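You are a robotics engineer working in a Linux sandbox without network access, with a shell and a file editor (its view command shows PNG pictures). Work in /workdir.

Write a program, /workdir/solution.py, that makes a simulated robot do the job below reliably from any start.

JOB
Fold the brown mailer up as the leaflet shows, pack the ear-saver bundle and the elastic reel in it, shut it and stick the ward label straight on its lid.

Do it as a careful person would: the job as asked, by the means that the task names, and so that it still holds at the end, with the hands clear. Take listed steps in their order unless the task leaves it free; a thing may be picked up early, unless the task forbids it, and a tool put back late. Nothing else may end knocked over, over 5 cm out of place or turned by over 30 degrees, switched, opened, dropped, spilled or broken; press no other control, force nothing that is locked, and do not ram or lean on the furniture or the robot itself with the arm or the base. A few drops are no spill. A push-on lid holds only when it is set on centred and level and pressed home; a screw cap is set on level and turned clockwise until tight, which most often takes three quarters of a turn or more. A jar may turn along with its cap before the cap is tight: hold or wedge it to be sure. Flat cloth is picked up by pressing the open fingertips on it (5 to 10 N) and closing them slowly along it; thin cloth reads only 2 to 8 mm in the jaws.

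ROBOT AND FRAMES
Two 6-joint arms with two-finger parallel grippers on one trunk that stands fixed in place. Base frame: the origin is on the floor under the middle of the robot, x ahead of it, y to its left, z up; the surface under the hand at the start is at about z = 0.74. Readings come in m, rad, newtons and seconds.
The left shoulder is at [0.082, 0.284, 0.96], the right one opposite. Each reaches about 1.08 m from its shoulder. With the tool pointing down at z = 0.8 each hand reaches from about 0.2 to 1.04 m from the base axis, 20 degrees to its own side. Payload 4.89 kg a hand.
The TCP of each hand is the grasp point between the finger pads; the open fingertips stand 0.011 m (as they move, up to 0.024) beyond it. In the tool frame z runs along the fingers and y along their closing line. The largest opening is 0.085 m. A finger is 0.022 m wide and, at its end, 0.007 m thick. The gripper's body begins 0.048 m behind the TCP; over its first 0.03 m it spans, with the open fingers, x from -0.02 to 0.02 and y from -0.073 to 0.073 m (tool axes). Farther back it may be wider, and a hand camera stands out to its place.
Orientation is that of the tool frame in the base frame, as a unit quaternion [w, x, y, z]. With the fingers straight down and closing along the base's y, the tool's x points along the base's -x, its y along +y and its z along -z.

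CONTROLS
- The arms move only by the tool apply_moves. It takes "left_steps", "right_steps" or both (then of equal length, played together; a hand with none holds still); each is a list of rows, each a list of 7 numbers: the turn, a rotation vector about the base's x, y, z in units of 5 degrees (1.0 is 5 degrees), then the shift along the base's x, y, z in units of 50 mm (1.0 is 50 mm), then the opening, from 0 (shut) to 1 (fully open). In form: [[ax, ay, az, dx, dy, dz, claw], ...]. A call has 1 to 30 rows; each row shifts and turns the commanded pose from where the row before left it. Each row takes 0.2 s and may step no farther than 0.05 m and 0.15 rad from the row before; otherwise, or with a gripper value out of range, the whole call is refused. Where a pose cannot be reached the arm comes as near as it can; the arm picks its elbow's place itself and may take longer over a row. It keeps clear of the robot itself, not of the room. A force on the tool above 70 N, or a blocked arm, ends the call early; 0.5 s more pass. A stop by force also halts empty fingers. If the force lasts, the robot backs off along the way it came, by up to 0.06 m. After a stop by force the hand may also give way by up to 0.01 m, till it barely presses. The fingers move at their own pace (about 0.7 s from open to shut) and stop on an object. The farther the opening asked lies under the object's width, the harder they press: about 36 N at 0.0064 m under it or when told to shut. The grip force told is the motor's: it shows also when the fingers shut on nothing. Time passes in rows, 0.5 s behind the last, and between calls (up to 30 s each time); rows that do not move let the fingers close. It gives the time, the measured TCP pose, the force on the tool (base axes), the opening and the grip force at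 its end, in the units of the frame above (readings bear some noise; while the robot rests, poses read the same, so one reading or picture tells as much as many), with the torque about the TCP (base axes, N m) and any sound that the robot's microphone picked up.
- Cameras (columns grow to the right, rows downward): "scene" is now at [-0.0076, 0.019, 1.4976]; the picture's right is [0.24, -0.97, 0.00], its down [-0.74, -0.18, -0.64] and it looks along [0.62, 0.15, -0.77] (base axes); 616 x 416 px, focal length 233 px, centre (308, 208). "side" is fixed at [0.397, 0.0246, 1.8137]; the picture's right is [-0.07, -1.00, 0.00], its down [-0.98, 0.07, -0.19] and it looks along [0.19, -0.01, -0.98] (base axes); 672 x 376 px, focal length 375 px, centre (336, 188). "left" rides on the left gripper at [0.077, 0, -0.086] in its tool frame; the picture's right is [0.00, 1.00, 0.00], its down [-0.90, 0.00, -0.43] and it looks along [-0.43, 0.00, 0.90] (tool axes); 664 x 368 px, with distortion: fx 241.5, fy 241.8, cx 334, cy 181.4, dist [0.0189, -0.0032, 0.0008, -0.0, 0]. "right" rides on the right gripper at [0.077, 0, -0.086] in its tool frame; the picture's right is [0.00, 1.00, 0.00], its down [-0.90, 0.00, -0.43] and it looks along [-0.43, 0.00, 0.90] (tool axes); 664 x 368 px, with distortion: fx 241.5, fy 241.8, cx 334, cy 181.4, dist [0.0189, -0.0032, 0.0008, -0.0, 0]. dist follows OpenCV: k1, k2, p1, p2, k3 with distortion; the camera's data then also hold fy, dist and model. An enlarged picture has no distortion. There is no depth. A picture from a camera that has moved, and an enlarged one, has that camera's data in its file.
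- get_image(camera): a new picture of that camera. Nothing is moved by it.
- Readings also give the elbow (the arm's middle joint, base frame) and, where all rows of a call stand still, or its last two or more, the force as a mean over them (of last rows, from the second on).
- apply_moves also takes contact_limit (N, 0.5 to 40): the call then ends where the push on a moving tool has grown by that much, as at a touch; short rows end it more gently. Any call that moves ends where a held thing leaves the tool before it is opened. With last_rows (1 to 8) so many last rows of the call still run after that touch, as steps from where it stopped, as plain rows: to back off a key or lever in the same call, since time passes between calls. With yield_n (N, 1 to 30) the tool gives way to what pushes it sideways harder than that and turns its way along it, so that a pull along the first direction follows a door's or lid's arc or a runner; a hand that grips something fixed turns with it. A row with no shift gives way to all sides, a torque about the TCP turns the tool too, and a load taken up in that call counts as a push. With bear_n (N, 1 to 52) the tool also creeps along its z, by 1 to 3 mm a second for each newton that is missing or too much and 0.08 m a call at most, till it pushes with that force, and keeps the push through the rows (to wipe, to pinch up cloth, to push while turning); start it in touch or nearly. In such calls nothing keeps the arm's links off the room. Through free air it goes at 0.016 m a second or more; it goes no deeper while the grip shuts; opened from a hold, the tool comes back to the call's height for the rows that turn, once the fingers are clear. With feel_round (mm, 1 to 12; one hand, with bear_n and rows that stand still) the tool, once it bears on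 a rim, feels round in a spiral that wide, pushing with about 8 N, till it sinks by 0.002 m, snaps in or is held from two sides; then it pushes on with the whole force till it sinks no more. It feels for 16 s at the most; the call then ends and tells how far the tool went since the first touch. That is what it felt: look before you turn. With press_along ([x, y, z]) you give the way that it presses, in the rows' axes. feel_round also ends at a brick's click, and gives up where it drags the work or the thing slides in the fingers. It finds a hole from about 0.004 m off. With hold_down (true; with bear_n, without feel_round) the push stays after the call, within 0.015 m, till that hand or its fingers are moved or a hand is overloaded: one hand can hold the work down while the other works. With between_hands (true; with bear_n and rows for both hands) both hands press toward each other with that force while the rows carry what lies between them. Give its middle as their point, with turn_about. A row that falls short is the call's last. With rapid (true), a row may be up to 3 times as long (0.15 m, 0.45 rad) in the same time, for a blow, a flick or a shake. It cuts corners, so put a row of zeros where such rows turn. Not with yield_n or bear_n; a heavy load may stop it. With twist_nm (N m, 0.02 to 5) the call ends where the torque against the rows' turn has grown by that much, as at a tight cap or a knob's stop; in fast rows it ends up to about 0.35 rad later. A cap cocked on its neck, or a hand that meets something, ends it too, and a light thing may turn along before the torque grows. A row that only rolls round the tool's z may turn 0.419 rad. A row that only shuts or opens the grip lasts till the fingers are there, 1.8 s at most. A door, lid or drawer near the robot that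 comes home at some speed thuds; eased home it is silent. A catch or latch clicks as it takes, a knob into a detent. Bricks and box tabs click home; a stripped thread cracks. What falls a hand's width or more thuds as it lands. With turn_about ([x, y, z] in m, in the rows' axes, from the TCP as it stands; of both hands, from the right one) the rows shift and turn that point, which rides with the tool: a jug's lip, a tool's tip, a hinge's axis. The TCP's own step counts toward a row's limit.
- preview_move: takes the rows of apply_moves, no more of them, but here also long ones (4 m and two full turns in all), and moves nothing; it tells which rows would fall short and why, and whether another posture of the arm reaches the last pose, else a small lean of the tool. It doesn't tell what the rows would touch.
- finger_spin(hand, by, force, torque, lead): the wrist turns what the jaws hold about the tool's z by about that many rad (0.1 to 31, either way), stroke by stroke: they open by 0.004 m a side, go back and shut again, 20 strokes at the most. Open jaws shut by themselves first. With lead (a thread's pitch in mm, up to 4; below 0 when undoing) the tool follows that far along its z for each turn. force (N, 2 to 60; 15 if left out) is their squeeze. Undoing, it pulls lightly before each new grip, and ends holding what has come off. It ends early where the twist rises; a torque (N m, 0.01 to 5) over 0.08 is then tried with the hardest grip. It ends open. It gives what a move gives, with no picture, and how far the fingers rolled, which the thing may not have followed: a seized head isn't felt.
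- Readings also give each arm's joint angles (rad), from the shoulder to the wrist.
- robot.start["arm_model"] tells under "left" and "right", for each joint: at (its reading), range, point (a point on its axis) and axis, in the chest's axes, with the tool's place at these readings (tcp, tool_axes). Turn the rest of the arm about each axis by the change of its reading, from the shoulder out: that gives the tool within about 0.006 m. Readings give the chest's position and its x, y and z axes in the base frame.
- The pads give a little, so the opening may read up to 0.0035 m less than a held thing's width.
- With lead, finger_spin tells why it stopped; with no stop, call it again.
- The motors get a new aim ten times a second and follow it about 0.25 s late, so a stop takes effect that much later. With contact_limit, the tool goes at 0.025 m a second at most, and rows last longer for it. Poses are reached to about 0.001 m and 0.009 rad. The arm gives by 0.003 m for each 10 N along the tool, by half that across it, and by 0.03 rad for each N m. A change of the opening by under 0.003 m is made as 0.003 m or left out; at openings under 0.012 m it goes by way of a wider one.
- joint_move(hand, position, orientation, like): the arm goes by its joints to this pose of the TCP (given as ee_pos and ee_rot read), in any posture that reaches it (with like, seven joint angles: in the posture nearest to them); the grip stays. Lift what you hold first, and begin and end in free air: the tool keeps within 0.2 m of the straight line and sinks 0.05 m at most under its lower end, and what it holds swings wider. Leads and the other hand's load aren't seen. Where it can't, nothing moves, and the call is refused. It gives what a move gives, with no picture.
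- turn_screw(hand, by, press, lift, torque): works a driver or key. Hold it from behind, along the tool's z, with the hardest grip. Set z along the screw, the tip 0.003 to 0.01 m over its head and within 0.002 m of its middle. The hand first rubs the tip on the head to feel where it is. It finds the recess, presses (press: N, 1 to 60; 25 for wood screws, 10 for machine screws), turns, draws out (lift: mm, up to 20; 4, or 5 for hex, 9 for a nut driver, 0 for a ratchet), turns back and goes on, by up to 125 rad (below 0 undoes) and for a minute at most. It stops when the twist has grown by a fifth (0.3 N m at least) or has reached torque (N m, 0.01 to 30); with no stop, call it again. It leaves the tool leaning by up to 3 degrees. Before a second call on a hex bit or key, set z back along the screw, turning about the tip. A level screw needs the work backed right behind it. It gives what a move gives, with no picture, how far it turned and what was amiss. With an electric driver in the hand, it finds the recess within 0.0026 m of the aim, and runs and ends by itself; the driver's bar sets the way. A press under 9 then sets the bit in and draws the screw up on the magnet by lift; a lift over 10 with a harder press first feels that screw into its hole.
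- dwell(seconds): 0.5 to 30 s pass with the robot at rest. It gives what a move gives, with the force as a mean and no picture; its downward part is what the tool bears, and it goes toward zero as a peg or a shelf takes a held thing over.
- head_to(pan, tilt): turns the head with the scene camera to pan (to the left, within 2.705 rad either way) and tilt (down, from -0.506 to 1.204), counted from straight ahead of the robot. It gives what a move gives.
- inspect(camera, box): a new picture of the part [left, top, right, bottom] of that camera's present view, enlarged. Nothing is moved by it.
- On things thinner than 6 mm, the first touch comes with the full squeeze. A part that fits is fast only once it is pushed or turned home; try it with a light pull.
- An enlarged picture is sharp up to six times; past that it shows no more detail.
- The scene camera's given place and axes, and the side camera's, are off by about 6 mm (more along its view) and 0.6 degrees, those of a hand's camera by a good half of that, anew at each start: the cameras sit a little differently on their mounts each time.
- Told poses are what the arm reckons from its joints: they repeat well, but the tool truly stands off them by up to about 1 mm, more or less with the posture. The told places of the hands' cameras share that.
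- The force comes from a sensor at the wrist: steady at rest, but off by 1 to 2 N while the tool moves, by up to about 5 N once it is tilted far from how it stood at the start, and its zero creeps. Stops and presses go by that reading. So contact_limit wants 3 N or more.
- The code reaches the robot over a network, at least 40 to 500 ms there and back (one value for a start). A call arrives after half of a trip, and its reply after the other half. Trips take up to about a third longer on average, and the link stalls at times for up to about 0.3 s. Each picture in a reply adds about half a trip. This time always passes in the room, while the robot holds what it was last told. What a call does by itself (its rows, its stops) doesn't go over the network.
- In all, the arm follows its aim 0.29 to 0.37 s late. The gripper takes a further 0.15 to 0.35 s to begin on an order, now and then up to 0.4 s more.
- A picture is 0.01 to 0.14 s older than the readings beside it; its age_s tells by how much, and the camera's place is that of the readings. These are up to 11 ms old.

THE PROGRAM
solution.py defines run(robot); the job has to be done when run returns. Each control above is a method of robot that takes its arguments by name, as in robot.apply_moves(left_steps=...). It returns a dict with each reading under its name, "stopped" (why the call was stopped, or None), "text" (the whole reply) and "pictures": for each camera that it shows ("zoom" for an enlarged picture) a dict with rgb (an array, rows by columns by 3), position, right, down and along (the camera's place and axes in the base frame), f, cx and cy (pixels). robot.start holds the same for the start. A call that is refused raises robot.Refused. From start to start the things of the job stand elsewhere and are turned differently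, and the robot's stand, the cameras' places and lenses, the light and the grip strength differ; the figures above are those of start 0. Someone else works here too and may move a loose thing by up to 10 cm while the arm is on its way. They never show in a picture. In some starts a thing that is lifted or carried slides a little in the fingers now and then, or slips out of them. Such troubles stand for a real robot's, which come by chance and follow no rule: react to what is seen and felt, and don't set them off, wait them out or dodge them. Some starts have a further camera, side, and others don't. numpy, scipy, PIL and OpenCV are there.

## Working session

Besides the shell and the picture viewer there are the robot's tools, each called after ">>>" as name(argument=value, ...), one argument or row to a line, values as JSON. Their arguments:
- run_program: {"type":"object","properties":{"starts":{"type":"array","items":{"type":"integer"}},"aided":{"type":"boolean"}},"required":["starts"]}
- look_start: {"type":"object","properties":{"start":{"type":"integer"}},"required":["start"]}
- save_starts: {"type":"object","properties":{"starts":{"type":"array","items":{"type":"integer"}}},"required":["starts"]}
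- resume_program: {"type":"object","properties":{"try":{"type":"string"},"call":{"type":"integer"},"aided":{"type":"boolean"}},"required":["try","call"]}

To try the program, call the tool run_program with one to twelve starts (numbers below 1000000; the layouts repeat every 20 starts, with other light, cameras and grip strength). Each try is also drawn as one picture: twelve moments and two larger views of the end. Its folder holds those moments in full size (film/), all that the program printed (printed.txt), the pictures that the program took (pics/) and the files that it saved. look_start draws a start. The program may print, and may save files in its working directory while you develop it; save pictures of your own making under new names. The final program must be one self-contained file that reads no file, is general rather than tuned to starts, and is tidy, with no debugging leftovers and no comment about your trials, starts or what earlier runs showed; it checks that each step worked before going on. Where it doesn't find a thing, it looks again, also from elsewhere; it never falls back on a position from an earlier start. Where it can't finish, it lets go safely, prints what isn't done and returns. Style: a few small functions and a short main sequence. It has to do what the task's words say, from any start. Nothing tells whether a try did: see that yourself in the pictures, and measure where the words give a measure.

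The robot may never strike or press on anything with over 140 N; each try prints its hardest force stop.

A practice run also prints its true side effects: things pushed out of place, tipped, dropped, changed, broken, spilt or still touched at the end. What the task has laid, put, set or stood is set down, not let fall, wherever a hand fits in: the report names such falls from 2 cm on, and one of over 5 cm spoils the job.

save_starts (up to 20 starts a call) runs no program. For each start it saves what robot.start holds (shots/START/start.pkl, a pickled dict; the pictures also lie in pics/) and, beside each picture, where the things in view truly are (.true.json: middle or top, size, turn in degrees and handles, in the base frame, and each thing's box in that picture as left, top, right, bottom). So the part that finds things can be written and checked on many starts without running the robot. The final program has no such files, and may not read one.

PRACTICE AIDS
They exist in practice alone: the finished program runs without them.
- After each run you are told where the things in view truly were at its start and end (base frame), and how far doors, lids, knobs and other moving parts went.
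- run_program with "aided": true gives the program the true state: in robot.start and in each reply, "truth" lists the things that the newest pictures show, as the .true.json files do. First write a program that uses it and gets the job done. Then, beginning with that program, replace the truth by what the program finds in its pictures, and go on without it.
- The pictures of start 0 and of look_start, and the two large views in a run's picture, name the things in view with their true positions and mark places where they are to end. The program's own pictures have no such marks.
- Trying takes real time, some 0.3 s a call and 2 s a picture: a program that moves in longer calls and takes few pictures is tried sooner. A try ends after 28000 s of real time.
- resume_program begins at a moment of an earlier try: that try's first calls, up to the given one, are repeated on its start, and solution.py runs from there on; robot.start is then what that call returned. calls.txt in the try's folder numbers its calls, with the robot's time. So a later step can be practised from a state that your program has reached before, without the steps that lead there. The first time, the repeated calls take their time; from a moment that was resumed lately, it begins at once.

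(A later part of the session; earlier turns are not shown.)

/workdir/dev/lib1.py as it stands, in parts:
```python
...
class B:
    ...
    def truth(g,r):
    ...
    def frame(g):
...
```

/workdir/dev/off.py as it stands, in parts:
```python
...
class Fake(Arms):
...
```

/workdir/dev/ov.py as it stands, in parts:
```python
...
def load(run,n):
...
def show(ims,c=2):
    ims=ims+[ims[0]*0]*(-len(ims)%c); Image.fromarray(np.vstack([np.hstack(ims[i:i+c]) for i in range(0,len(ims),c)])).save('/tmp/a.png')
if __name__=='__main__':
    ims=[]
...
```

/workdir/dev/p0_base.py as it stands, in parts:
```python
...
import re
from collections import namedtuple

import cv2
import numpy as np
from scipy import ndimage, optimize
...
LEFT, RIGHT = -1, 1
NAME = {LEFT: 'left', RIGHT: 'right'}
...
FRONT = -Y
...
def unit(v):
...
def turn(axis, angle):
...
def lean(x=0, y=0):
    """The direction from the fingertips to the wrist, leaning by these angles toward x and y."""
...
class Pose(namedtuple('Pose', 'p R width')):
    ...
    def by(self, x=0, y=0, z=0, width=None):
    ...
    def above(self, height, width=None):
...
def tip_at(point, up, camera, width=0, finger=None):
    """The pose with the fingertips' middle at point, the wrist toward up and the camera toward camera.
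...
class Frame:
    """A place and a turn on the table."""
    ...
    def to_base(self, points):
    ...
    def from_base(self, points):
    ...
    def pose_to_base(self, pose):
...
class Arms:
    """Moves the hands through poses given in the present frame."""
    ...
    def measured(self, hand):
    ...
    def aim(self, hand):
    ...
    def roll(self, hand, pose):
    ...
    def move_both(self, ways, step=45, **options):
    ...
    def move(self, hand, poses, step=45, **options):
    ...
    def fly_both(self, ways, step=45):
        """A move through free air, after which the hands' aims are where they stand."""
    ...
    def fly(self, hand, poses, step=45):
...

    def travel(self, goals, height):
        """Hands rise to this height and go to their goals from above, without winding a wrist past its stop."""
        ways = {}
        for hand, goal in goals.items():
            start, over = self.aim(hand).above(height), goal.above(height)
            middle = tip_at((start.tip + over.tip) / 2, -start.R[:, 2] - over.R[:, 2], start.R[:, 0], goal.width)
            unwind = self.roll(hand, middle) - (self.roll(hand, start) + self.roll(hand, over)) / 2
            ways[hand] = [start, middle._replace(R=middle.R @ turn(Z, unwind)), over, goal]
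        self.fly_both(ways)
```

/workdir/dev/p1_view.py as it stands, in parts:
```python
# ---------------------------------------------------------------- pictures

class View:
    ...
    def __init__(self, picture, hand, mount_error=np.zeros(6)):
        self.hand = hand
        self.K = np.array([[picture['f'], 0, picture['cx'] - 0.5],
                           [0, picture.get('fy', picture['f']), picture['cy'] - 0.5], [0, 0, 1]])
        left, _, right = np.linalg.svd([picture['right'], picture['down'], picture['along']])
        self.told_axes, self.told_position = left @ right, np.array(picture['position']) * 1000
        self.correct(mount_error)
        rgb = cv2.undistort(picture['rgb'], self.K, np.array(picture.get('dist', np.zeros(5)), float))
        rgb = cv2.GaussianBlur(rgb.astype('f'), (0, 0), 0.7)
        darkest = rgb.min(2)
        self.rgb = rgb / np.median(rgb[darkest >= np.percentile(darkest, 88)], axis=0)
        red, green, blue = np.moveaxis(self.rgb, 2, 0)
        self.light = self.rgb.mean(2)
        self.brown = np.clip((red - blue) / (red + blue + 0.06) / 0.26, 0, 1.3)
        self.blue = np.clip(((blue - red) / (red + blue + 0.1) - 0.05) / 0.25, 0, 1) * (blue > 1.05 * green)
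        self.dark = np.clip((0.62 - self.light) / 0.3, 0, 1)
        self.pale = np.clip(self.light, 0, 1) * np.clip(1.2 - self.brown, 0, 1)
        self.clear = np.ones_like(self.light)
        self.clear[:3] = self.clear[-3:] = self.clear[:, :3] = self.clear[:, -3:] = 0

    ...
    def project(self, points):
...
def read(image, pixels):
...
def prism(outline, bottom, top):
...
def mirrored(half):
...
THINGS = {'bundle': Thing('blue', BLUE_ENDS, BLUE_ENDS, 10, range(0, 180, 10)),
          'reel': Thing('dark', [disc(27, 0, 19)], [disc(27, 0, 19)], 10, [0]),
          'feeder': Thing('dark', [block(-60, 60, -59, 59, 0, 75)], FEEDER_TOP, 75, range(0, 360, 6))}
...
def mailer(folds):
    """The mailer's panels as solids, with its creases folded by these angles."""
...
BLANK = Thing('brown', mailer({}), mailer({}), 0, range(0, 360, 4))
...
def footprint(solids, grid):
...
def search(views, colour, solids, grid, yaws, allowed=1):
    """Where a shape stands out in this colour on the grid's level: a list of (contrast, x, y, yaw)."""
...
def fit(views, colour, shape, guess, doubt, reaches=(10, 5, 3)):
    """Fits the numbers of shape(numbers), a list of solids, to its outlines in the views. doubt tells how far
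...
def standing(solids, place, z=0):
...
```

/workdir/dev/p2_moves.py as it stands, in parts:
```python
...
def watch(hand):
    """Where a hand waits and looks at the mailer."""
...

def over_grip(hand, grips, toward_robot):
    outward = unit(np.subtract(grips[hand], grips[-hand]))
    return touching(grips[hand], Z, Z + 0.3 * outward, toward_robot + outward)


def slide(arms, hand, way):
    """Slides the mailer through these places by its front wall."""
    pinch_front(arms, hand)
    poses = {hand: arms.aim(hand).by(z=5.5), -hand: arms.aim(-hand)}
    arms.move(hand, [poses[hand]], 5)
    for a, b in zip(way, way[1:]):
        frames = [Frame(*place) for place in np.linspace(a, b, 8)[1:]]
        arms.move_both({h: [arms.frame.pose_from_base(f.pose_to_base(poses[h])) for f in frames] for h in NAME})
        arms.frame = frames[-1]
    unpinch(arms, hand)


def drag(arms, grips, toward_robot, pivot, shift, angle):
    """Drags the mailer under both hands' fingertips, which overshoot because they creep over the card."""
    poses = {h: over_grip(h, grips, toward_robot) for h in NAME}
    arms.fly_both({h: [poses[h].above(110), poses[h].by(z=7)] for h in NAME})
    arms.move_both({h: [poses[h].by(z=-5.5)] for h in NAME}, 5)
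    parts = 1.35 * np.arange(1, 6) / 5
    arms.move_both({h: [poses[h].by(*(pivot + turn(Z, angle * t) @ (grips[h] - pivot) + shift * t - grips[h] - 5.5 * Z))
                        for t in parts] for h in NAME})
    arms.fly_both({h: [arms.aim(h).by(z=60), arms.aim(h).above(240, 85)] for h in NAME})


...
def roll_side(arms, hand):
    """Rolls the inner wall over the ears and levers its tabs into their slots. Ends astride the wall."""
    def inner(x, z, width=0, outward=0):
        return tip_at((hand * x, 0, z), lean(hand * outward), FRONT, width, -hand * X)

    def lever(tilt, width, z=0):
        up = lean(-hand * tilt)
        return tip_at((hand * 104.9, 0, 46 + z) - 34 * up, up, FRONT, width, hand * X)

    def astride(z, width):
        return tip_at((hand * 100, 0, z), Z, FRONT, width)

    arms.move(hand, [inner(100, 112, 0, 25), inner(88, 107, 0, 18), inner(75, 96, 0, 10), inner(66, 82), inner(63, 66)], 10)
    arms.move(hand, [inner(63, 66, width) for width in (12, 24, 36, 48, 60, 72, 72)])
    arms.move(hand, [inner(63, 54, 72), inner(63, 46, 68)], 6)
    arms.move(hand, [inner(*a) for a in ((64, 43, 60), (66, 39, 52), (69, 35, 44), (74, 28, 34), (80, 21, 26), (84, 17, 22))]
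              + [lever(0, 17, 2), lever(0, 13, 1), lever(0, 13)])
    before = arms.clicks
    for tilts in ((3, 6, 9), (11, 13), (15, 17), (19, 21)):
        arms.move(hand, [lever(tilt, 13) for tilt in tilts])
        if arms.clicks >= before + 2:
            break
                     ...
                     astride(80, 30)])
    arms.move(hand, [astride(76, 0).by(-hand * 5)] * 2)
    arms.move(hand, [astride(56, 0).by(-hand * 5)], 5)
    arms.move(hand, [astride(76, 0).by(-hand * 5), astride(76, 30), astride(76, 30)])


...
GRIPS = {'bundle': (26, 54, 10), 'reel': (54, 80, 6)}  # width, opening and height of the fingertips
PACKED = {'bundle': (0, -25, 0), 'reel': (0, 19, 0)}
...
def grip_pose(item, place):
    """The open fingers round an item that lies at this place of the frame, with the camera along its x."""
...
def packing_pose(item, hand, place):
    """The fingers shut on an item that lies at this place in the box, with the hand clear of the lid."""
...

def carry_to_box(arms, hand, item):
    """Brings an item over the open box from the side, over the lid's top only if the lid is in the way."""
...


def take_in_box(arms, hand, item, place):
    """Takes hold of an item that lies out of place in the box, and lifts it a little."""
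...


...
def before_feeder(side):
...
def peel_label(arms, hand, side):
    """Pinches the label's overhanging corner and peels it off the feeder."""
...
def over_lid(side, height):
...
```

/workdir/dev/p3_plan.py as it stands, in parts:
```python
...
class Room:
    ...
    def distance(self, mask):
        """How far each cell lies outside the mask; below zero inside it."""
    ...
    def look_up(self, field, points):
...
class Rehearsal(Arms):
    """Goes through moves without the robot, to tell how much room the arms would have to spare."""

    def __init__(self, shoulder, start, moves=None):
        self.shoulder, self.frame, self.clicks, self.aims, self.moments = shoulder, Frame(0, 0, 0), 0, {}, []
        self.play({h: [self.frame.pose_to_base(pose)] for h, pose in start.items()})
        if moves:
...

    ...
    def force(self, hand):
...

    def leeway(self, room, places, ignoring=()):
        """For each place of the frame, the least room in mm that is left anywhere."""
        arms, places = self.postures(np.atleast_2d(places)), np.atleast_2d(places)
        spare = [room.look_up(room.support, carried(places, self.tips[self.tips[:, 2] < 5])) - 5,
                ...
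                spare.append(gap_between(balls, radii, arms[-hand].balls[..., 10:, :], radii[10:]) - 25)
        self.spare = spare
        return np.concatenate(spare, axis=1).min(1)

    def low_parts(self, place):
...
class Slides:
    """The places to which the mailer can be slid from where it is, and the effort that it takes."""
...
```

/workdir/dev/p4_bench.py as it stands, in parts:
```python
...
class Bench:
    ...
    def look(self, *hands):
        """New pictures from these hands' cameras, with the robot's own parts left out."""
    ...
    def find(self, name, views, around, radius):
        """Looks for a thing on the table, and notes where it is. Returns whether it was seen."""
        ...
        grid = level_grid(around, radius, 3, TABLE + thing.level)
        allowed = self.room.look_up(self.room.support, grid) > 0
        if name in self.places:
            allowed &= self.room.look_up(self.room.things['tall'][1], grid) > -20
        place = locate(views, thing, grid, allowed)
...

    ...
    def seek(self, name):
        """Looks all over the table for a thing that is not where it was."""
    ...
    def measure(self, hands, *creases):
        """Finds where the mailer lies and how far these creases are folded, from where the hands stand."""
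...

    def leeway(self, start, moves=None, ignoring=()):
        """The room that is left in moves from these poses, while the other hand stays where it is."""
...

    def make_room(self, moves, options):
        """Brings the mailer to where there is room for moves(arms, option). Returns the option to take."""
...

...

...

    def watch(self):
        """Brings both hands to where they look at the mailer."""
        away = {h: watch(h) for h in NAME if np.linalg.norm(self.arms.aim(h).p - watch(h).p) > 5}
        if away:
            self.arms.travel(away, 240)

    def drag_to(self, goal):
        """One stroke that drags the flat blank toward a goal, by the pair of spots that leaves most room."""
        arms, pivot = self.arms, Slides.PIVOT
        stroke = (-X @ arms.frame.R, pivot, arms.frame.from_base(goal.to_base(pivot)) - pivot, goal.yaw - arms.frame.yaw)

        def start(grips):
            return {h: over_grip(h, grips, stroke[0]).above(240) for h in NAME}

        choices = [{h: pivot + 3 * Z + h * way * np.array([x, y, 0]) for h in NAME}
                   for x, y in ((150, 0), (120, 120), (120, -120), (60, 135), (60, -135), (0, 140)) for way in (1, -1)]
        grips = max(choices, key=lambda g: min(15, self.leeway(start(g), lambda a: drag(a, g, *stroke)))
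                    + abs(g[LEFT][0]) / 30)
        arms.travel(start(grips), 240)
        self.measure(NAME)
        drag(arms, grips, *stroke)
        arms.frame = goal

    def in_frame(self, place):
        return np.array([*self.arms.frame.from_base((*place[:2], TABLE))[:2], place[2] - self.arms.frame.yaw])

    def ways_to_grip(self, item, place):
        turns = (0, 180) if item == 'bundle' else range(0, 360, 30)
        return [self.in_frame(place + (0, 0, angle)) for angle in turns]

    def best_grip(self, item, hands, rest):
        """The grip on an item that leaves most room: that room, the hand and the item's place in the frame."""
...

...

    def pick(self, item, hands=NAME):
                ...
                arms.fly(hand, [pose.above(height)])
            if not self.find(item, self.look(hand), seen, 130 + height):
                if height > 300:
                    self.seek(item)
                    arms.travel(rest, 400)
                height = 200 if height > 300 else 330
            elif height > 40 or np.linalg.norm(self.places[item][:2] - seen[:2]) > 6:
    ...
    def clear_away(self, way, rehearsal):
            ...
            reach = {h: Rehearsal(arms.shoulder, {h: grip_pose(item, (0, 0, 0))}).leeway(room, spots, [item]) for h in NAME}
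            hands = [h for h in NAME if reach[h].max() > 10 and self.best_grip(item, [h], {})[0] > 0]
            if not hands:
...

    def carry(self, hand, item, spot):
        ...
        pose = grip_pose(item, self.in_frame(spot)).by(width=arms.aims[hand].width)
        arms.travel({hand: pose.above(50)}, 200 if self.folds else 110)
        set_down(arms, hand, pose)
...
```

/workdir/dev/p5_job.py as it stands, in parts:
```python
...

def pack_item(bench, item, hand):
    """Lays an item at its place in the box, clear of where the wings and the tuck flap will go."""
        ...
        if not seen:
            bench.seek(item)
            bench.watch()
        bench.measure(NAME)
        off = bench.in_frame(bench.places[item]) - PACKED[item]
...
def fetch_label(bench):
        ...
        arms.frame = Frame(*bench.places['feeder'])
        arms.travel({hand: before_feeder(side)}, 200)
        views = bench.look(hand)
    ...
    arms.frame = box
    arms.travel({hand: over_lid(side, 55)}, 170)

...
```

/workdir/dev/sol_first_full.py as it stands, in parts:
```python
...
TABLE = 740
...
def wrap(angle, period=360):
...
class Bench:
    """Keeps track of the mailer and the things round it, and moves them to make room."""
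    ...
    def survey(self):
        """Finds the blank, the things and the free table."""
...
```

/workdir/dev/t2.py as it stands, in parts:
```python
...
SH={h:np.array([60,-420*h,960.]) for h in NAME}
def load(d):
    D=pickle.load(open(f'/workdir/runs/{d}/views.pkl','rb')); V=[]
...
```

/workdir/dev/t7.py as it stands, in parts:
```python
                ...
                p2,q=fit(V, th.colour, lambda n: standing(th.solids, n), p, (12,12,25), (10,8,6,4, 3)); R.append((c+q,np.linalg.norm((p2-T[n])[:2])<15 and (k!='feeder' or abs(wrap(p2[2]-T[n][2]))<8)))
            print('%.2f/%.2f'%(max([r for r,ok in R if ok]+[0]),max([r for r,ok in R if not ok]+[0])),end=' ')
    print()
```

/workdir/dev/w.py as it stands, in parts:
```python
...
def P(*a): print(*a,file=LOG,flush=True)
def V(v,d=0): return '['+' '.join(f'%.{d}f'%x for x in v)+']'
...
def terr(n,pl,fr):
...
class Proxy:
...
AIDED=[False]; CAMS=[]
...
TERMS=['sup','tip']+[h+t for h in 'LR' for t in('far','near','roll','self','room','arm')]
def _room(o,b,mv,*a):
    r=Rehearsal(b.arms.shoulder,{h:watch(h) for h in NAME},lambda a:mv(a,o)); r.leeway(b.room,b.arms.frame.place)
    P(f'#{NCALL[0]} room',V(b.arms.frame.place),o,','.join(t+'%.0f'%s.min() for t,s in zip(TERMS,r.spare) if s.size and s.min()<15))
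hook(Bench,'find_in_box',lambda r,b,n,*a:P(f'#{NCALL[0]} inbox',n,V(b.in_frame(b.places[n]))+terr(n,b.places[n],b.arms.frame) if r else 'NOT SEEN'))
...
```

```bash
cd /workdir/dev && cat > x6.py <<'EOF'

def run(robot):
    px=Proxy(robot); arms=Arms(px); AIDED[0]=True; CAMS[:]=['side']; hand=LEFT
    arms.frame=Frame(*pickle.load(open('/workdir/runs/050_start42/look092.pkl','rb'))['frame'])
    def inner(x, z, width=0, outward=0): return tip_at((hand * x, 0, z), lean(hand * outward), FRONT, width, -hand * X)
    def lever(tilt, width, z=0):
        up = lean(-hand * tilt)
        return tip_at((hand * 104.9, 0, 46 + z) - 34 * up, up, FRONT, width, hand * X)
    def see(tag):
        px.get_image(camera='left'); px.get_image(camera='side')
        P(tag,' '.join(f"{''.join(x[0] for x in k.split())}={TR[k]['now']:.0f}" for k in sorted(SEEN) if 'now' in TR[k] and abs(TR[k]['now'])>1.5),'w%.1f'%arms.measured(hand).width,'g%.0f'%arms.reply['left_grasp_force'],V(arms.force(hand)),V(arms.force(-hand)),terr('mailer',arms.frame.place,arms.frame))
    arms.aims[hand]=arms.frame.pose_to_base(inner(63,46,68)); arms.aims[-hand]=arms.aims[-hand]._replace(width=0)
    see('start')
    arms.move(hand, [inner(*a) for a in ((64, 43, 60), (66, 39, 52), (69, 35, 44), (74, 28, 34), (80, 21, 26), (84, 17, 22))]); see('w22')
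    arms.move(hand, [lever(0, 17, 2), lever(0, 13, 1), lever(0, 13)]); see('w13')
    for tilts in ((3, 6, 9), (11, 13), (15, 17), (19, 21)):
        arms.move(hand, [lever(tilt, 13) for tilt in tilts]); see(tilts)
EOF
cat p0_base.py p1_view.py p2_moves.py p3_plan.py p4_bench.py p5_job.py w.py x6.py > ../solution.py
```

```text
(no output)
```

>>> resume_program(
  try="050_start42",
  call=107,
  aided=true,
)

```text
start 42: the program ran to its end; ended at 273 s after 20 calls; force stops 0; side effects: sp mailer front is still touched; sp mailer left side is still touched; sp mailer left inner is still touched; picture: runs/051_start42/film.png
truly, at the start (base frame, m): brown mailer middle [0.617, -0.036, 0.741], turned 25.0 degrees; ear-saver bundle middle [0.781, 0.238, 0.749], turned 101.0 degrees; brown mailer inside top [0.616, -0.032, 0.743], turned 25.0 degrees; elastic reel middle [0.634, 0.296, 0.749], turned -39.0 degrees; ward label middle [0.732, -0.345, 0.815], turned -116.0 degrees; brown mailer right lid wing middle [0.649, 0.171, 0.741], turned to 0.0 degrees (shut 90.0, open 0.0); brown mailer tuck flap middle [0.51, 0.198, 0.741], turned to -0.0 degrees (shut 90.0, open 0.0); brown mailer right back ear middle [0.695, 0.095, 0.741], turned to 0.0 degrees (shut 90.0, open 0.0); brown mailer left front ear middle [0.54, -0.167, 0.741], turned to -0.0 degrees (shut 90.0, open 0.0); brown mailer lid middle [0.545, 0.123, 0.741], turned to -0.0 degrees (shut 90.0, open 0.0); brown mailer front wall middle [0.654, -0.116, 0.741], turned to 0.0 degrees (shut 90.0, open 0.0); brown mailer left outer wall middle [0.495, -0.092, 0.741], turned to -0.0 degrees (shut 90.0, open 0.0); brown mailer back wall middle [0.581, 0.044, 0.741], turned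 to -0.0 degrees (shut 90.0, open 0.0); label feeder middle [0.776, -0.366, 0.777], turned -116.0 degrees; brown mailer left wall top middle [0.463, -0.107, 0.741], turned to -0.0 degrees (shut 90.0, open 0.0); brown mailer right wall top middle [0.772, 0.035, 0.741], turned to 0.0 degrees (shut 90.0, open 0.0)
truly, at the end (base frame, m): brown mailer middle [0.544, -0.026, 0.742], turned -86.0 degrees; ear-saver bundle middle [0.781, 0.238, 0.749], turned 101.0 degrees; brown mailer inside top [0.548, -0.025, 0.743], turned -86.0 degrees; elastic reel middle [0.634, 0.296, 0.749], turned -39.0 degrees; ward label middle [0.732, -0.345, 0.815], turned -116.0 degrees; brown mailer left inner wall middle [0.537, 0.071, 0.775], turned to 99.8 degrees (shut 90.0, open 0.0); brown mailer left outer wall middle [0.537, 0.077, 0.773], turned to 90.4 degrees (shut 90.0, open 0.0); brown mailer left wall top middle [0.537, 0.073, 0.805], turned to 80.6 degrees (shut 90.0, open 0.0); brown mailer left front ear middle [0.505, 0.072, 0.772], turned to 89.9 degrees (shut 90.0, open 0.0); brown mailer front wall middle [0.487, -0.029, 0.773], turned to 89.5 degrees (shut 90.0, open 0.0); brown mailer right front ear middle [0.495, -0.154, 0.772], turned to -0.4 degrees (shut 90.0, open 0.0); brown mailer left lid wing middle [0.601, 0.094, 0.86], turned to 0.6 degrees (shut 90.0, open 0.0); brown mailer back wall middle [0.603, -0.022, 0.773], turned to 85.4 degrees (shut 90.0, open 0.0); brown mailer right outer wall middle [0.552, -0.16, 0.742], turned to 0.2 degrees (shut 90.0, open 0.0); brown mailer lid middle [0.609, -0.021, 0.859], turned to 0.5 degrees (shut 90.0, open 0.0); brown mailer right wall top middle [0.555, -0.195, 0.742], turned to -0.7 degrees (shut 90.0, open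 0.0)
truly, parts that move: brown mailer right lid wing turns from 90 (shut) to 0 (open) degrees: 0 at the start, 0 to 0.1 on the way, 0.1 at the end; brown mailer tuck flap turns from 90 (shut) to 0 (open) degrees: -0 at the start, -0 to 0.3 on the way, 0.2 at the end; brown mailer right back ear turns from 90 (shut) to 0 (open) degrees: 0 at the start, -59.5 to 0.8 on the way, -29.7 at the end; brown mailer left front ear turns from 90 (shut) to 0 (open) degrees: -0 at the start, -0.5 to 159.5 on the way, 89.9 at the end; brown mailer lid turns from 90 (shut) to 0 (open) degrees: -0 at the start, -0.4 to 1.5 on the way, 0.5 at the end; brown mailer front wall turns from 90 (shut) to 0 (open) degrees: 0 at the start, 0 to 134.4 on the way, 89.5 at the end; brown mailer left outer wall turns from 90 (shut) to 0 (open) degrees: -0 at the start, -0 to 90.4 on the way, 90.4 at the end; brown mailer back wall turns from 90 (shut) to 0 (open) degrees: -0 at the start, -0 to 156.4 on the way, 85.4 at the end
```

```bash
cd /workdir/dev && cat ../runs/051_start42/log.txt
```

```text
start bw=85 fw=90 lbe=88 lfe=89 liw=62 low=83 lwt=63 w68.9 g1 [1 0 4] [0 -1 16] err[-1.3 -2.1 -0.0]
w22 bw=85 fw=90 lbe=89 lfe=89 liw=78 low=89 lwt=87 w22.4 g1 [2 1 2] [0 -1 16] err[-1.3 -2.1 -0.0]
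w13 bw=85 fw=90 lbe=89 lfe=90 liw=99 low=89 lwt=73 w16.1 g11 [1 -3 12] [0 -0 15] err[-1.3 -2.1 -0.0]
(3, 6, 9) bw=85 fw=90 lbe=90 lfe=90 liw=105 low=90 lwt=75 w14.3 g6 [2 0 7] [-0 -1 15] err[-1.3 -2.1 -0.0]
  #12 heard: click, click
(11, 13) bw=85 fw=90 lbe=90 lfe=90 liw=101 low=90 lwt=80 w17.2 g21 [4 -1 10] [-0 -1 16] err[-1.3 -2.1 -0.0]
(15, 17) bw=85 fw=90 lbe=90 lfe=90 liw=100 low=90 lwt=80 w19.6 g30 [4 -3 8] [-1 -1 16] err[-1.3 -2.1 -0.0]
(19, 21) bw=85 fw=90 lbe=90 lfe=90 liw=100 low=90 lwt=81 w22.0 g39 [6 -2 7] [-1 0 15] err[-1.3 -2.1 -0.0]
```

```bash
cd /workdir/runs && grep -a -h -o "the held thing left the tool.*" */log.txt | sort | uniq -c | sort -rn | awk '{print length($0), $0}' | sort -rn | head -3 | cut -c1-400; grep -a -h -o "passed its limit.*" */log.txt | awk '{print length($0), $0}' | sort -rn | head -2 | cut -c1-400; grep -a -B1 -A3 "left the tool" 04[6-9]*/log.txt | cut -c1-150 | head -40
```

```text
80       7 the held thing left the tool; the commanded pose is now the measured one
68       1 the held thing left the tool; the commanded pose is now the 
67       1 the held thing left the tool; the commanded pose is now the
126 passed its limit at 70 N (the readings are from after the stop); the comma @ fold_walls make_room drag_to drag move_both play 
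117 passed its limit at 85 N (the readings are from after the stop) (hand on  @ pack pick travel fly_both move_both play 
046_start54/log.txt- #91 fold_ears bw=85 lbe=79 lfe=81 err[0.3 0.3 -0.1]
046_start54/log.txt:  #100 STOP in row 3 (left hand): the held thing left the tool; the commanded p
046_start54/log.txt-  #100 heard: click, click
046_start54/log.txt- #106 roll_side  err[0.3 0.3 -0.1]
046_start54/log.txt-#112 meas [522 -44 272] q0.65 err[-1.4 1.1 -0.8] [89] 
--
048_start54/log.txt- #195 fold_wings llw=104 lwt=85 rlw=172 err[0.7 -1.5 1.6]
048_start54/log.txt:  #200 STOP in row 1 (left hand): the held thing left the tool; the commanded p
048_start54/log.txt-#203 meas [524 -45 274] q0.88 err[-0.8 -0.3 1.2] [5 110] llw=103 lwt=85 l=4 rlw=104 tf=114
048_start54/log.txt- #210 shut_lid llw=103 lwt=84 rlw=103 err[-0.9 -1.3 1.2]
048_start54/log.txt-#217 meas [522 -46 273] q0.82 err[-0.1 -2.7 0.4] [90] liw=95 llw=103 lwt=84 rlw=103
```

```bash
cd /workdir/dev && python - <<'EOF'
s=open('x6.py').read()
s=s[:s.index("    see('start')")]+'''    arms.move(hand, [inner(*a) for a in ((64, 43, 60), (66, 39, 52), (69, 35, 44), (74, 28, 34), (80, 21, 26), (84, 17, 22))])
    for w,sink in ((10.5,0),(16,0),(13,2)):
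        arms.move(hand, [lever(0, 17, 2), lever(0, w, 1-sink), lever(0, w,-sink)]); see(('w',w,sink))
        for tilts in ((3, 6, 9), (11, 13), (15, 17), (19, 21)):
            arms.move(hand, [lever(tilt, w,-sink) for tilt in tilts]); see(tilts)
            if arms.clicks: return
        arms.move(hand, [lever(15, 16, 2), lever(7, 20, 4), lever(0, 22, 4)]); see('back')
'''
open('x6.py','w').write(s)
EOF
cat p0_base.py p1_view.py p2_moves.py p3_plan.py p4_bench.py p5_job.py w.py x6.py > ../solution.py
```

```text
(no output)
```

>>> resume_program(
  try="050_start42",
  call=107,
  aided=true,
)

```text
start 42: the program ran to its end; ended at 267 s after 10 calls; force stops 0; side effects: sp mailer front is still touched; sp mailer left side is still touched; sp mailer left inner is still touched; picture: runs/052_start42/film.png
truly, at the start (base frame, m): brown mailer middle [0.617, -0.036, 0.741], turned 25.0 degrees; ear-saver bundle middle [0.781, 0.238, 0.749], turned 101.0 degrees; brown mailer inside top [0.616, -0.032, 0.743], turned 25.0 degrees; elastic reel middle [0.634, 0.296, 0.749], turned -39.0 degrees; ward label middle [0.732, -0.345, 0.815], turned -116.0 degrees; brown mailer right lid wing middle [0.649, 0.171, 0.741], turned to 0.0 degrees (shut 90.0, open 0.0); brown mailer tuck flap middle [0.51, 0.198, 0.741], turned to -0.0 degrees (shut 90.0, open 0.0); brown mailer right back ear middle [0.695, 0.095, 0.741], turned to 0.0 degrees (shut 90.0, open 0.0); brown mailer left front ear middle [0.54, -0.167, 0.741], turned to -0.0 degrees (shut 90.0, open 0.0); brown mailer lid middle [0.545, 0.123, 0.741], turned to -0.0 degrees (shut 90.0, open 0.0); brown mailer front wall middle [0.654, -0.116, 0.741], turned to 0.0 degrees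 (shut 90.0, open 0.0); brown mailer left outer wall middle [0.495, -0.092, 0.741], turned to -0.0 degrees (shut 90.0, open 0.0); brown mailer back wall middle [0.581, 0.044, 0.741], turned to -0.0 degrees (shut 90.0, open 0.0); label feeder middle [0.776, -0.366, 0.777], turned -116.0 degrees; brown mailer left wall top middle [0.463, -0.107, 0.741], turned to -0.0 degrees (shut 90.0, open 0.0); brown mailer right wall top middle [0.772, 0.035, 0.741], turned to 0.0 degrees (shut 90.0, open 0.0)
truly, at the end (base frame, m): brown mailer middle [0.543, -0.026, 0.741], turned -86.0 degrees; ear-saver bundle middle [0.781, 0.238, 0.749], turned 101.0 degrees; brown mailer inside top [0.547, -0.026, 0.743], turned -86.0 degrees; elastic reel middle [0.634, 0.296, 0.749], turned -39.0 degrees; ward label middle [0.732, -0.345, 0.815], turned -116.0 degrees; brown mailer left inner wall middle [0.537, 0.071, 0.775], turned to 100.7 degrees (shut 90.0, open 0.0); brown mailer left outer wall middle [0.536, 0.077, 0.773], turned to 90.4 degrees (shut 90.0, open 0.0); brown mailer left wall top middle [0.537, 0.073, 0.805], turned to 79.7 degrees (shut 90.0, open 0.0); brown mailer left front ear middle [0.505, 0.072, 0.772], turned to 89.9 degrees (shut 90.0, open 0.0); brown mailer front wall middle [0.487, -0.03, 0.773], turned to 89.5 degrees (shut 90.0, open 0.0); brown mailer right front ear middle [0.495, -0.154, 0.772], turned to -0.4 degrees (shut 90.0, open 0.0); brown mailer left lid wing middle [0.601, 0.094, 0.859], turned to 0.6 degrees (shut 90.0, open 0.0); brown mailer back wall middle [0.602, -0.022, 0.773], turned to 85.1 degrees (shut 90.0, open 0.0); brown mailer right outer wall middle [0.552, -0.161, 0.742], turned to 0.2 degrees (shut 90.0, open 0.0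); brown mailer lid middle [0.609, -0.021, 0.859], turned to 0.5 degrees (shut 90.0, open 0.0); brown mailer right wall top middle [0.555, -0.195, 0.742], turned to -0.7 degrees (shut 90.0, open 0.0)
truly, parts that move: brown mailer right lid wing turns from 90 (shut) to 0 (open) degrees: 0 at the start, 0 to 0 on the way, 0 at the end; brown mailer tuck flap turns from 90 (shut) to 0 (open) degrees: -0 at the start, -0 to -0 on the way, -0 at the end; brown mailer right back ear turns from 90 (shut) to 0 (open) degrees: 0 at the start, 0 to 0 on the way, 0 at the end; brown mailer left front ear turns from 90 (shut) to 0 (open) degrees: -0 at the start, -0 to 90 on the way, 89.9 at the end; brown mailer lid turns from 90 (shut) to 0 (open) degrees: -0 at the start, -0 to 0.5 on the way, 0.5 at the end; brown mailer front wall turns from 90 (shut) to 0 (open) degrees: 0 at the start, 0 to 89.6 on the way, 89.5 at the end; brown mailer left outer wall turns from 90 (shut) to 0 (open) degrees: -0 at the start, -0 to 90.4 on the way, 90.4 at the end; brown mailer back wall turns from 90 (shut) to 0 (open) degrees: -0 at the start, -0 to 85.1 on the way, 85.1 at the end
```

```bash
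cd /workdir/dev && cat ../runs/052_start42/log.txt | sed 's/bw=85 fw=90 //; s/err.*//'
```

```text
('w', 10.5, 0) lfe=90 liw=108 low=90 lwt=70 w12.1 g8 [-2 -1 11] [1 -1 15] 
(3, 6, 9) lfe=90 liw=102 low=90 lwt=79 w14.1 g14 [3 1 6] [1 -1 16] 
  #8 heard: click, click
(11, 13) lfe=90 liw=101 low=90 lwt=80 w16.7 g25 [6 0 10] [-1 -2 18] 
```

```bash
cd /workdir/dev && python - <<'EOF'
import re
def sub(f,a,b,n=1):
    s=open(f).read(); assert s.count(a)>=1,(f,a); open(f,'w').write(s.replace(a,b) if n==0 else s.replace(a,b,n))
def between(f,a,b,new):
    s=open(f).read(); i=s.index(a); j=s.index(b,i) if b else len(s); open(f,'w').write(s[:i]+new+s[j:])
open('ed.py','w').write('''def sub(f,a,b,n=1):
    s=open(f).read(); assert s.count(a)>=1,(f,a); open(f,'w').write(s.replace(a,b) if n==0 else s.replace(a,b,n))
def between(f,a,b,new):
    s=open(f).read(); i=s.index(a); j=s.index(b,i) if b else len(s); open(f,'w').write(s[:i]+new+s[j:])
''')
# travel primitive
between('p0_base.py','    def travel(self',None,'''    def travel(self, goals, height, bend=0):
        """Hands rise to this height and go to their goals from above, without winding a wrist past its stop.
        The way bends away from the shoulder by bend."""
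        ways = {}
        for hand, goal in goals.items():
            start, over = self.aim(hand).above(height), goal.above(height)
            ways[hand] = [start]
            for t in (0.25, 0.5, 0.75):
                point = (1 - t) * start.tip + t * over.tip
                point += 4 * t * (1 - t) * bend * unit((point - self.frame.from_base(self.shoulder[hand])) * (1, 1, 0))
                pose = tip_at(point, -(1 - t) * start.R[:, 2] - t * over.R[:, 2], start.R[:, 0], goal.width)
                unwind = self.roll(hand, pose) - (1 - t) * self.roll(hand, start) - t * self.roll(hand, over)
                ways[hand].append(pose._replace(R=pose.R @ turn(Z, unwind)))
            ways[hand] += [over, goal]
        self.fly_both(ways)


''')
sub('p0_base.py','from collections import namedtuple\n','from collections import namedtuple\nfrom contextlib import suppress\nfrom itertools import permutations, product\n')
# drag
between('p2_moves.py','def over_grip(','def slide(','')
between('p2_moves.py','def drag(','# ------','''def over_grip(hand, grips, toward_robot):
    return tip_at(grips[hand], Z, toward_robot + unit(grips[hand] - grips[-hand]))


def stroke(point, pivot, shift, angle):
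    """The way of a fingertip that drags the mailer. It overshoots, because it creeps over the card."""
    return [pivot + turn(Z, angle * t) @ (point - pivot) + shift * t for t in 1.35 * np.arange(1, 6) / 5]


def drag(arms, grips, toward_robot, motion):
    """Drags the mailer under both hands' fingertips. A stroke that is stopped is just a shorter one."""
    poses = {h: over_grip(h, grips, toward_robot).by(z=-5) for h in NAME}
    arms.fly_both({h: [poses[h].above(110), poses[h].by(z=12)] for h in NAME})
    arms.move_both({h: [poses[h]] for h in NAME}, 5)
    with suppress(Failed):
        arms.move_both({h: [poses[h].by(*point - grips[h]) for point in stroke(grips[h], *motion)] for h in NAME})
    arms.fly_both({h: [arms.aim(h).by(z=60), arms.aim(h).above(240, 85)] for h in NAME})


''')
# roll
between('p2_moves.py','    arms.move(hand, [inner(*a) for a in ((64, 43, 60)','    arms.move(hand, [astride(76, 0).by(-hand * 5)] * 2)','''    arms.move(hand, [inner(*a) for a in ((64, 43, 60), (66, 39, 52), (69, 35, 44), (74, 28, 34), (80, 21, 26), (84, 17, 22))])
    before = arms.clicks
    for width, z in ((11, 0), (13, -2), (9, -1)):
        arms.move(hand, [lever(0, 17, z + 2), lever(0, width, z + 1), lever(0, width, z)])
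        for tilts in ((3, 6, 9), (11, 13), (15, 17), (19, 21)):
            arms.move(hand, [lever(tilt, width, z) for tilt in tilts])
            if arms.clicks >= before + 2:
                break
        arms.move(hand, [lever(0.7 * tilts[-1], 16, 2), lever(0.35 * tilts[-1], 20, 4), lever(0, 22, 4)])
        if arms.clicks >= before + 2:
            break
    arms.move(hand, [lever(0, 24, 14), astride(40, 30), astride(80, 30)])
''')
between('p2_moves.py','def carry_to_box(','def take_in_box(','')
# rehearsal
sub('p3_plan.py','''    def __init__(self, shoulder, start, moves=None):
        self.shoulder, self.frame, self.clicks, self.aims, self.moments = shoulder, Frame(0, 0, 0), 0, {}, []''','''    def __init__(self, shoulder, start, moves=None, frame=Frame(0, 0, 0)):
        self.shoulder, self.frame, self.clicks, self.aims, self.moments = shoulder, frame, 0, {}, []''')
sub('p3_plan.py','''    def leeway(self, room, places, ignoring=()):
        """For each place of the frame, the least room in mm that is left anywhere."""
''','''    def spares(self, room, places, ignoring=()):
        """The room that is left to each limit, for each place of the frame and each moment."""
''')
sub('p3_plan.py','''        self.spare = spare
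        return np.concatenate(spare, axis=1).min(1)
''','''        return spare

    def leeway(self, room, places, ignoring=()):
        """For each place of the frame, the least room that is left anywhere."""
        return np.hstack(self.spares(room, places, ignoring)).min(1)
''')
sub('w.py',"r.leeway(b.room,b.arms.frame.place)\n","sp=r.spares(b.room,b.arms.frame.place)\n"); sub('w.py','zip(TERMS,r.spare)','zip(TERMS,sp)')
# bench
between('p4_bench.py','    def leeway(self, start','    def make_room(','''    def rehearse(self, start, moves=None):
        """Goes through moves from these poses, while the other hand stays where it is."""
        return Rehearsal(self.arms.shoulder, {h: start.get(h, self.arms.aim(h)) for h in NAME}, moves, self.arms.frame)

    def leeway(self, start, moves=None, ignoring=()):
        return self.rehearse(start, moves).leeway(self.room, self.arms.frame.place, ignoring)[0]

    def aside(self, hand, part=1):
        """A pose this part of the way from where a hand is to high before its own shoulder."""
        arms = self.arms
        tip = arms.aim(hand).tip
        tip += part * (arms.frame.from_base(arms.shoulder[hand] + (320, 0, 180)) - tip)
        return tip_at(tip, Z, -X @ arms.frame.R, 85).above(240)

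    def travel(self, goals, height, then=lambda arms: None, ignoring=()):
        """Takes the roomiest way to the goals. A hand without a goal makes room for it and for the moves that follow."""
        def go(arms, away, higher, bend):
            if away:
                arms.travel({h: poses[away] for h, poses in asides.items()}, 240)
            arms.travel(goals, height + higher, bend)

        def cost(away, higher, bend):
            rehearsal = self.rehearse({}, lambda arms: (go(arms, away, higher, bend), then(arms)))
            spare = np.hstack(rehearsal.spares(self.room, self.arms.frame.place, ignoring))
            return np.maximum(0, 15 - spare).sum() + 8 * away + higher / 10 + abs(bend) / 20

        asides = {h: [self.aside(h, part) for part in np.linspace(0, 1, 4)] for h in NAME if h not in goals}
        ways = [(0, 0, 0)] if cost(0, 0, 0) < 5 else product(range(4 if asides else 1), (0, 110), (0, 120, -120))
        go(self.arms, *min(ways, key=lambda way: cost(*way)))

''')
between('p4_bench.py','    def watch(self)','    def in_frame(','''    def watch(self):
        """Brings both hands to where they look at the mailer."""
        if any(np.linalg.norm(self.arms.aim(h).p - watch(h).p) > 12 for h in NAME):
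            self.travel({h: watch(h) for h in NAME}, 240 if self.folds else 220)

    def drag_to(self, goal):
        """One stroke that drags the flat blank toward a goal, by the pair of spots that leaves most room."""
        arms, room, pivot = self.arms, self.room, Slides.PIVOT
        toward_robot = -X @ arms.frame.R
        motion = pivot, arms.frame.from_base(goal.to_base(pivot)) - pivot, goal.yaw - arms.frame.yaw
        off_card = room.distance(footprint(standing(BLANK.solids, arms.frame.place), room.GRID) > 0)

        def start(grips):
            return {h: over_grip(h, grips, toward_robot).above(240) for h in NAME}

        def worth(grips):
            spots = np.array(list(grips.values()))
            crept = [spot + 0.27 * turn(Z, -motion[2] / 2) @ (stroke(spot, *motion)[-1] - spot) for spot in spots]
            return (min(15, self.leeway(start(grips), lambda a: drag(a, grips, toward_robot, motion)))
                    - max(-20, *room.look_up(off_card, arms.frame.to_base(crept))) / 2 + np.linalg.norm(spots[0] - spots[1]) / 30)

        spots = prism(mirrored([(185, 0), (135, 0), (60, 190), (60, -70)]), 3, 3)[:8]
        grips = max((dict(zip(NAME, pair)) for pair in permutations(spots, 2) if np.linalg.norm(pair[0] - pair[1]) > 250), key=worth)
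        self.travel(start(grips), 240)
        self.measure(NAME)
        drag(arms, grips, toward_robot, motion)
        arms.frame = goal

''')
between('p4_bench.py','    def best_grip(','            if not self.find(item, self.look(hand), seen','''    def best_grip(self, item, hands):
        """The grip on an item that leaves most room: that room, the hand and the item's place in the frame."""
        def leeway(hand, spot):
            pose = grip_pose(item, spot).by(z=15)
            spare = self.leeway({hand: pose.above(200), -hand: self.aside(-hand)}, lambda a: a.fly(hand, [pose]), [item])
            return min(40, spare) - abs(self.arms.roll(hand, pose)) / 20 - np.linalg.norm(self.arms.aim(hand).p - pose.p) / 30

        return max((leeway(h, spot), h, tuple(spot)) for h in hands for spot in self.ways_to_grip(item, self.places[item]))

    def pick(self, item, hands=NAME):
        """Picks an item up, looking again till it lies still under the fingers. Returns the hand."""
        arms, width, height = self.arms, GRIPS[item][0], 200
        for _ in range(12):
            seen = self.places[item]
            leeway, hand, spot = self.best_grip(item, hands)
            if leeway < -50:
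                break
            pose, now = grip_pose(item, spot), arms.aim(hand)
            if np.linalg.norm(now.p[:2] - pose.p[:2]) > 25 or now.R[:, 0] @ pose.R[:, 0] < 0.8:
                height = max(height, 200)
                self.travel({hand: pose.above(height)}, 250, lambda a: a.fly(hand, [pose]), [item])
            else:
                arms.fly(hand, [pose.above(height)])
''')
sub('p4_bench.py','''                    self.seek(item)
                    arms.travel(rest, 400)
''','''                    self.seek(item)
''')
sub('p4_bench.py','self.best_grip(item, [h], {})[0] > 0','self.best_grip(item, [h])[0] > -15')
sub('p4_bench.py','''        arms.travel({hand: pose.above(50)}, 200 if self.folds else 110)''','''        self.travel({hand: pose.above(50)}, 200 if self.folds else 110)''')
sub('p4_bench.py','''        allowed = self.room.look_up(self.room.support, grid) > 0
''','''        allowed = self.room.look_up(self.room.support, grid) > 0
        allowed &= np.any([np.linalg.norm(grid - shoulder, axis=-1) < 1100 for shoulder in self.arms.shoulder.values()], axis=0)
''')
sub('p1_view.py','self.dark = np.clip((0.62 - self.light) / 0.3, 0, 1)','self.dark = np.clip((0.66 - self.rgb.max(2)) / 0.3, 0, 1)')
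# job
sub('p5_job.py','def pack_item(','''def carry_to_box(bench, hand, item):
    """Brings an item over the open box from the side, over the lid's top only if the lid is in the way."""
    over = packing_pose(item, hand, PACKED[item]).above(100).by(y=-12)
    beside, near = (over.by(x=hand * x, y=-37 - over.tip[1]) for x in (250, 120))
    way = np.linspace(bench.arms.aim(hand).tip, beside.tip, 30)
    height = 260 if (np.abs(way[:, :2] - (0, 70)) < (245, 100)).all(1).any() else 110
    bench.travel({hand: beside}, height, lambda arms: arms.fly(hand, [near, over]))
    bench.arms.fly(hand, [near, over], 30)


def pack_item(''')
sub('p5_job.py','carry_to_box(arms, hand, item)','carry_to_box(bench, hand, item)')
sub('p5_job.py','''            bench.seek(item)
            bench.watch()
''','''            bench.seek(item)
        bench.watch()
''')
sub('p5_job.py','''        arms.travel({hand: before_feeder(side)}, 200)''','''        bench.travel({hand: before_feeder(side)}, 200, lambda a: peel_label(a, hand, side), ['feeder'])''')
sub('p5_job.py','''    arms.travel({hand: over_lid(side, 55)}, 170)''','''    bench.travel({hand: over_lid(side, 55), -hand: watch(-hand)}, 170)''')
EOF
ls ../runs | grep -E "^04[4-9]|^050" | tr '\n' ' '; cat t6.py | head -30
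```

```text
044_start40 044_start41 044_start42 044_start43 044_start46 044_start47 044_start50 044_start51 044_start53 044_start56 045_start46 045_start50 045_start54 046_start46 046_start50 046_start54 047_start54 048_start54 049_start54 050_start40 050_start42 050_start43 050_start47 050_start53 050_start55 import os,sys; os.makedirs('/tmp/x_start0',exist_ok=True); os.chdir('/tmp/x_start0')
for f in('p0_base','p1_view','p2_moves','p3_plan','p4_bench','p5_job'): exec(open(f'/workdir/dev/{f}.py').read())
import pickle,time,glob
sys.path.insert(0,'/workdir/dev'); import truth as TR
src=open('/workdir/dev/t2.py').read(); exec(src[src.index('from PIL'):src.index('def world')])
class Fake(Rehearsal):
    def __init__(s): s.shoulder=SH; s.frame=Frame(0,0,0); s.clicks=0; s.moments=[]; s.aims={h:s.frame.pose_to_base(tip_at((500,-h*270+MID,300),Z,-X,85)) for h in NAME}
    def measured(s,h): return s.aims[h]._replace(width=s.aims[h].width+8)
def VV(p): return '(%.0f,%.0f,%.0f)'%(p[0],p[1],wrap(p[2]))
TERMS=['sup','tip']+[h+t for h in 'LR' for t in('far','near','roll','self','room','arm')]
for d in sys.argv[1:]:
    V,T=load('044_start'+d); MID=(V[0].position+V[1].position)[1]/2; b=Bench(Fake()); it=iter([V[:2],V[2:]]); b.look=lambda *h:next(it); t0=time.time()
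    b.survey(); out=[d,VV(b.arms.frame.place)]; b.look=lambda *h:None; shapes=[]
    def find(n,v,around,r):
        b.room.put(n,standing(THINGS[n].solids,b.places[n])); out.append(n[0]+VV(b.places[n])) if r==400 else 0; return True
    b.find=find; last=[b.arms.frame.place]
    def meas(*a):
        if np.any(last[0]!=b.arms.frame.place): out.append('.')
        last[0]=b.arms.frame.place
    b.measure=meas
    def rep(mv,o,c):
        b.watch(); r=Rehearsal(SH,{h:watch(h) for h in NAME},lambda a:mv(a,o)); l=r.leeway(b.room,b.arms.frame.place)[0]
        out.append(VV(b.arms.frame.place)+str(o).replace(' ','')+' '+','.join(t+'%.0f'%s.min() for t,s in zip(TERMS,r.spare) if s.size and s.min()<15)+' |')
        shapes.append((standing(mailer(b.folds),b.arms.frame.place)+sum((standing(THINGS[i].solids,b.places[i]) for i in ITEMS),[]),c))
    try:
        rep(wall_moves,b.make_room(wall_moves,(1,-1)),(0,0,255)); b.folds={'front':70,'back':85}
        rep(side_moves,b.make_room(side_moves,(-1,1)),(255,0,255)); b.folds={'front':90,'back':90,**{(n,s):90 for n in('front ear','back ear','outer wall','wall top','inner wall') for s in NAME}}
        for item in ITEMS: b.room.put(item, standing([disc(85, 0, 19)], b.places[item]))
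        rep(closing_moves,b.make_room(closing_moves,[(h,w,-1) for h in NAME for w in ways_to_peel(b)]),(0,0,0))
    except Failed as e: out.append(str(e))
```

```bash
cd /workdir/dev && cat > t10.py <<'EOF'
"""survey test on all saved surveys"""
exec(open('/workdir/dev/off.py').read())
import os,time
sys.path.insert(0,'/workdir/dev'); import truth as TRU
_l=load; src=open('/workdir/dev/t2.py').read(); TR=TRU; exec(src[src.index('def load'):src.index('def world')].replace('def load','def load44'))
def truths(n):
    T={k:np.array([t['centre'][0]*1e3,t['centre'][1]*1e3,t.get('yaw',0)]) for k,t in TR.truth(n%20).items() if 'centre' in t}
    T['ward label'][:2]=Frame(*T['ward label']).to_base((0,47.5,0))[:2]; return T
def survey_views(d):
    if d.startswith('044'): return load44(d)[0]
    return load(d,3)[1]+load(d,6)[1]
TN={'bundle':'ear-saver bundle','reel':'elastic reel','feeder':'ward label'}
_loc=locate; SC=[]
def locate(views, thing, grid, allowed=1):
    found = []
    for contrast, *guess in search(views, thing.colour, thing.marks, grid, thing.yaws, allowed):
        place, agreement = fit(views, thing.colour, lambda n: standing(thing.solids, n), guess, (12, 12, 25), (10, 8, 6, 4, 3))
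        found.append((contrast + agreement, *place))
    found.sort(reverse=True); far=[f[0] for f in found if np.hypot(f[1]-found[0][1],f[2]-found[0][2])>60]
    SC.append('%.2f/%.2f'%(found[0][0] if found else 0,far[0] if far else 0))
    return np.array(max(found)[1:]) if found and max(found)[0] > 0.9 else None
if __name__=='__main__':
  for d in sys.argv[1:]:
    d=os.path.basename(d.rstrip('/')); V=survey_views(d); T=truths(int(d.split('start')[1])); SC.clear()
    MID=(V[0].position+V[1].position)[1]/2
    b=Bench(Fake({h:tip_at((500,-h*270+MID,TABLE+300),Z,-X,85) for h in NAME},(0,0,0))); b.overviews=lambda:iter([V])
    try: b.survey(); print(d[4:],*[str(np.r_[b.places[n][:2]-T[TN[n]][:2],[] if n=='reel' else wrap(b.places[n][2]-T[TN[n]][2],180 if n=='bundle' else 360)]) for n in TN],*SC)
    except Failed as e: print(d,e,SC)
EOF
(python t10.py ../runs/044* > /tmp/o1 2>&1 & python t10.py ../runs/045* ../runs/050* > /tmp/o2 2>&1; wait); cat /tmp/o1 /tmp/o2
```

```text
start40 [ 0.  1. -1.] [-1. -1.] [-0. -1. -3.] 1.50/0.63 0.98/0.00 1.49/0.00 1.40/0.54
start41 [-2. -0. -0.] [-3. -0.] [-9. -1.  1.] 1.46/0.00 1.23/0.65 1.45/0.79 1.27/0.61
start42 [4. 9. 0.] [6. 5.] [-1. -1.  1.] 1.17/0.53 1.00/0.00 1.07/0.85 1.06/0.64
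start43 [ 8.  3. -0.] [8. 3.] [10.  6. -0.] 1.19/0.48 1.10/0.77 1.41/0.71 0.91/0.63
start46 [-2.  0. -0.] [-1. -2.] [-4. -0.  0.] 1.64/0.59 1.29/0.71 1.67/0.00 1.33/0.63
start47 [-2. -3. -0.] [ 0. -2.] [-4. -6. -4.] 1.40/0.00 1.06/0.55 1.50/0.00 1.09/0.54
start50 [-4. -0. -1.] [-6.  1.] [-9.  2.  1.] 1.73/0.62 1.12/0.65 1.70/0.00 1.24/0.62
start51 [ 1. -2. -0.] [ 1. -2.] [ 1. -4. -0.] 1.43/0.00 1.19/0.65 1.53/0.71 1.07/0.63
start53 [ 2.  2. -0.] [1. 1.] [-5.  2. -1.] 1.76/0.57 1.01/0.63 1.66/0.73 1.38/0.85
start56 [ 3.  4. -0.] [2. 3.] [-1.  1.  5.] 1.54/0.52 1.23/0.63 1.53/0.00 1.19/0.69
start46 [-3.  0. -0.] [-1. -2.] [-4. -0.  0.] 1.64/0.59 1.29/0.70 1.66/0.00 1.32/0.55
start50 [-4. -0. -1.] [-6.  1.] [-9.  2.  1.] 1.73/0.63 1.12/0.64 1.69/0.00 1.24/0.61
start54 [-0.  1.  0.] [ 0. -1.] [ 4.  5. -3.] 1.56/0.52 1.11/0.68 1.53/0.71 1.28/0.48
start40 [-0.  1. -0.] [-1. -1.] [-0. -1. -3.] 1.50/0.63 1.01/0.00 1.49/0.00 1.41/0.50
start42 [ 4.  9. -0.] [6. 5.] [-1. -1.  1.] 1.17/0.55 1.01/0.00 1.07/0.85 1.05/0.59
050_start43 not all things were found ['1.21/0.48', '1.10/0.74', '1.40/0.70', '0.89/0.68']
start47 [-1.  0.  2.] [-0. -3.] [-4. -6. -4.] 1.40/0.00 1.05/0.56 1.48/0.00 1.10/0.53
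start53 [2. 1. 0.] [2. 0.] [-5.  2. -1.] 1.77/0.58 1.04/0.64 1.67/0.75 1.40/0.85
start55 [-6. -1. -0.] [-4.  1.] [ 1.  7. -0.] 1.55/0.56 1.07/0.63 1.65/0.87 1.02/0.55
```

```bash
cd /workdir/dev && cat > t9.py <<'EOF'
__name__='x'; exec(open('t10.py').read())
rows=[]
for d in ('050_start43','050_start42','050_start55','044_start51'):
    V=survey_views(d); T=truths(int(d.split('start')[1])); row=[]
    for name,key in (('feeder','dark'),('bundle','blue')):
      pl=T[TN[name]]; sol=standing(THINGS[name].solids,pl); r=[]
      for v in V:
        c=v.project(np.vstack(sol).mean(0))
        if not(0<c[0]<664 and 0<c[1]<368): continue
        im=(np.clip(v.rgb*(0.6+0.4*v.clear[...,None]),0,1.15)*220).astype('u1'); g=np.repeat((getattr(v,key)*255).astype('u1')[...,None],3,2)
        r.append(np.vstack([cv2.resize(cv2.getRectSubPix(x,(80,60),tuple(map(float,c))),None,fx=2,fy=2) for x in (im,g)]))
      row+=(r+[np.zeros((240,160,3),'u1')]*4)[:4]
    rows.append(np.hstack(row))
Image.fromarray(np.vstack(rows)).save('/tmp/a.png')
EOF
python t9.py
```

```text
(no output)
```

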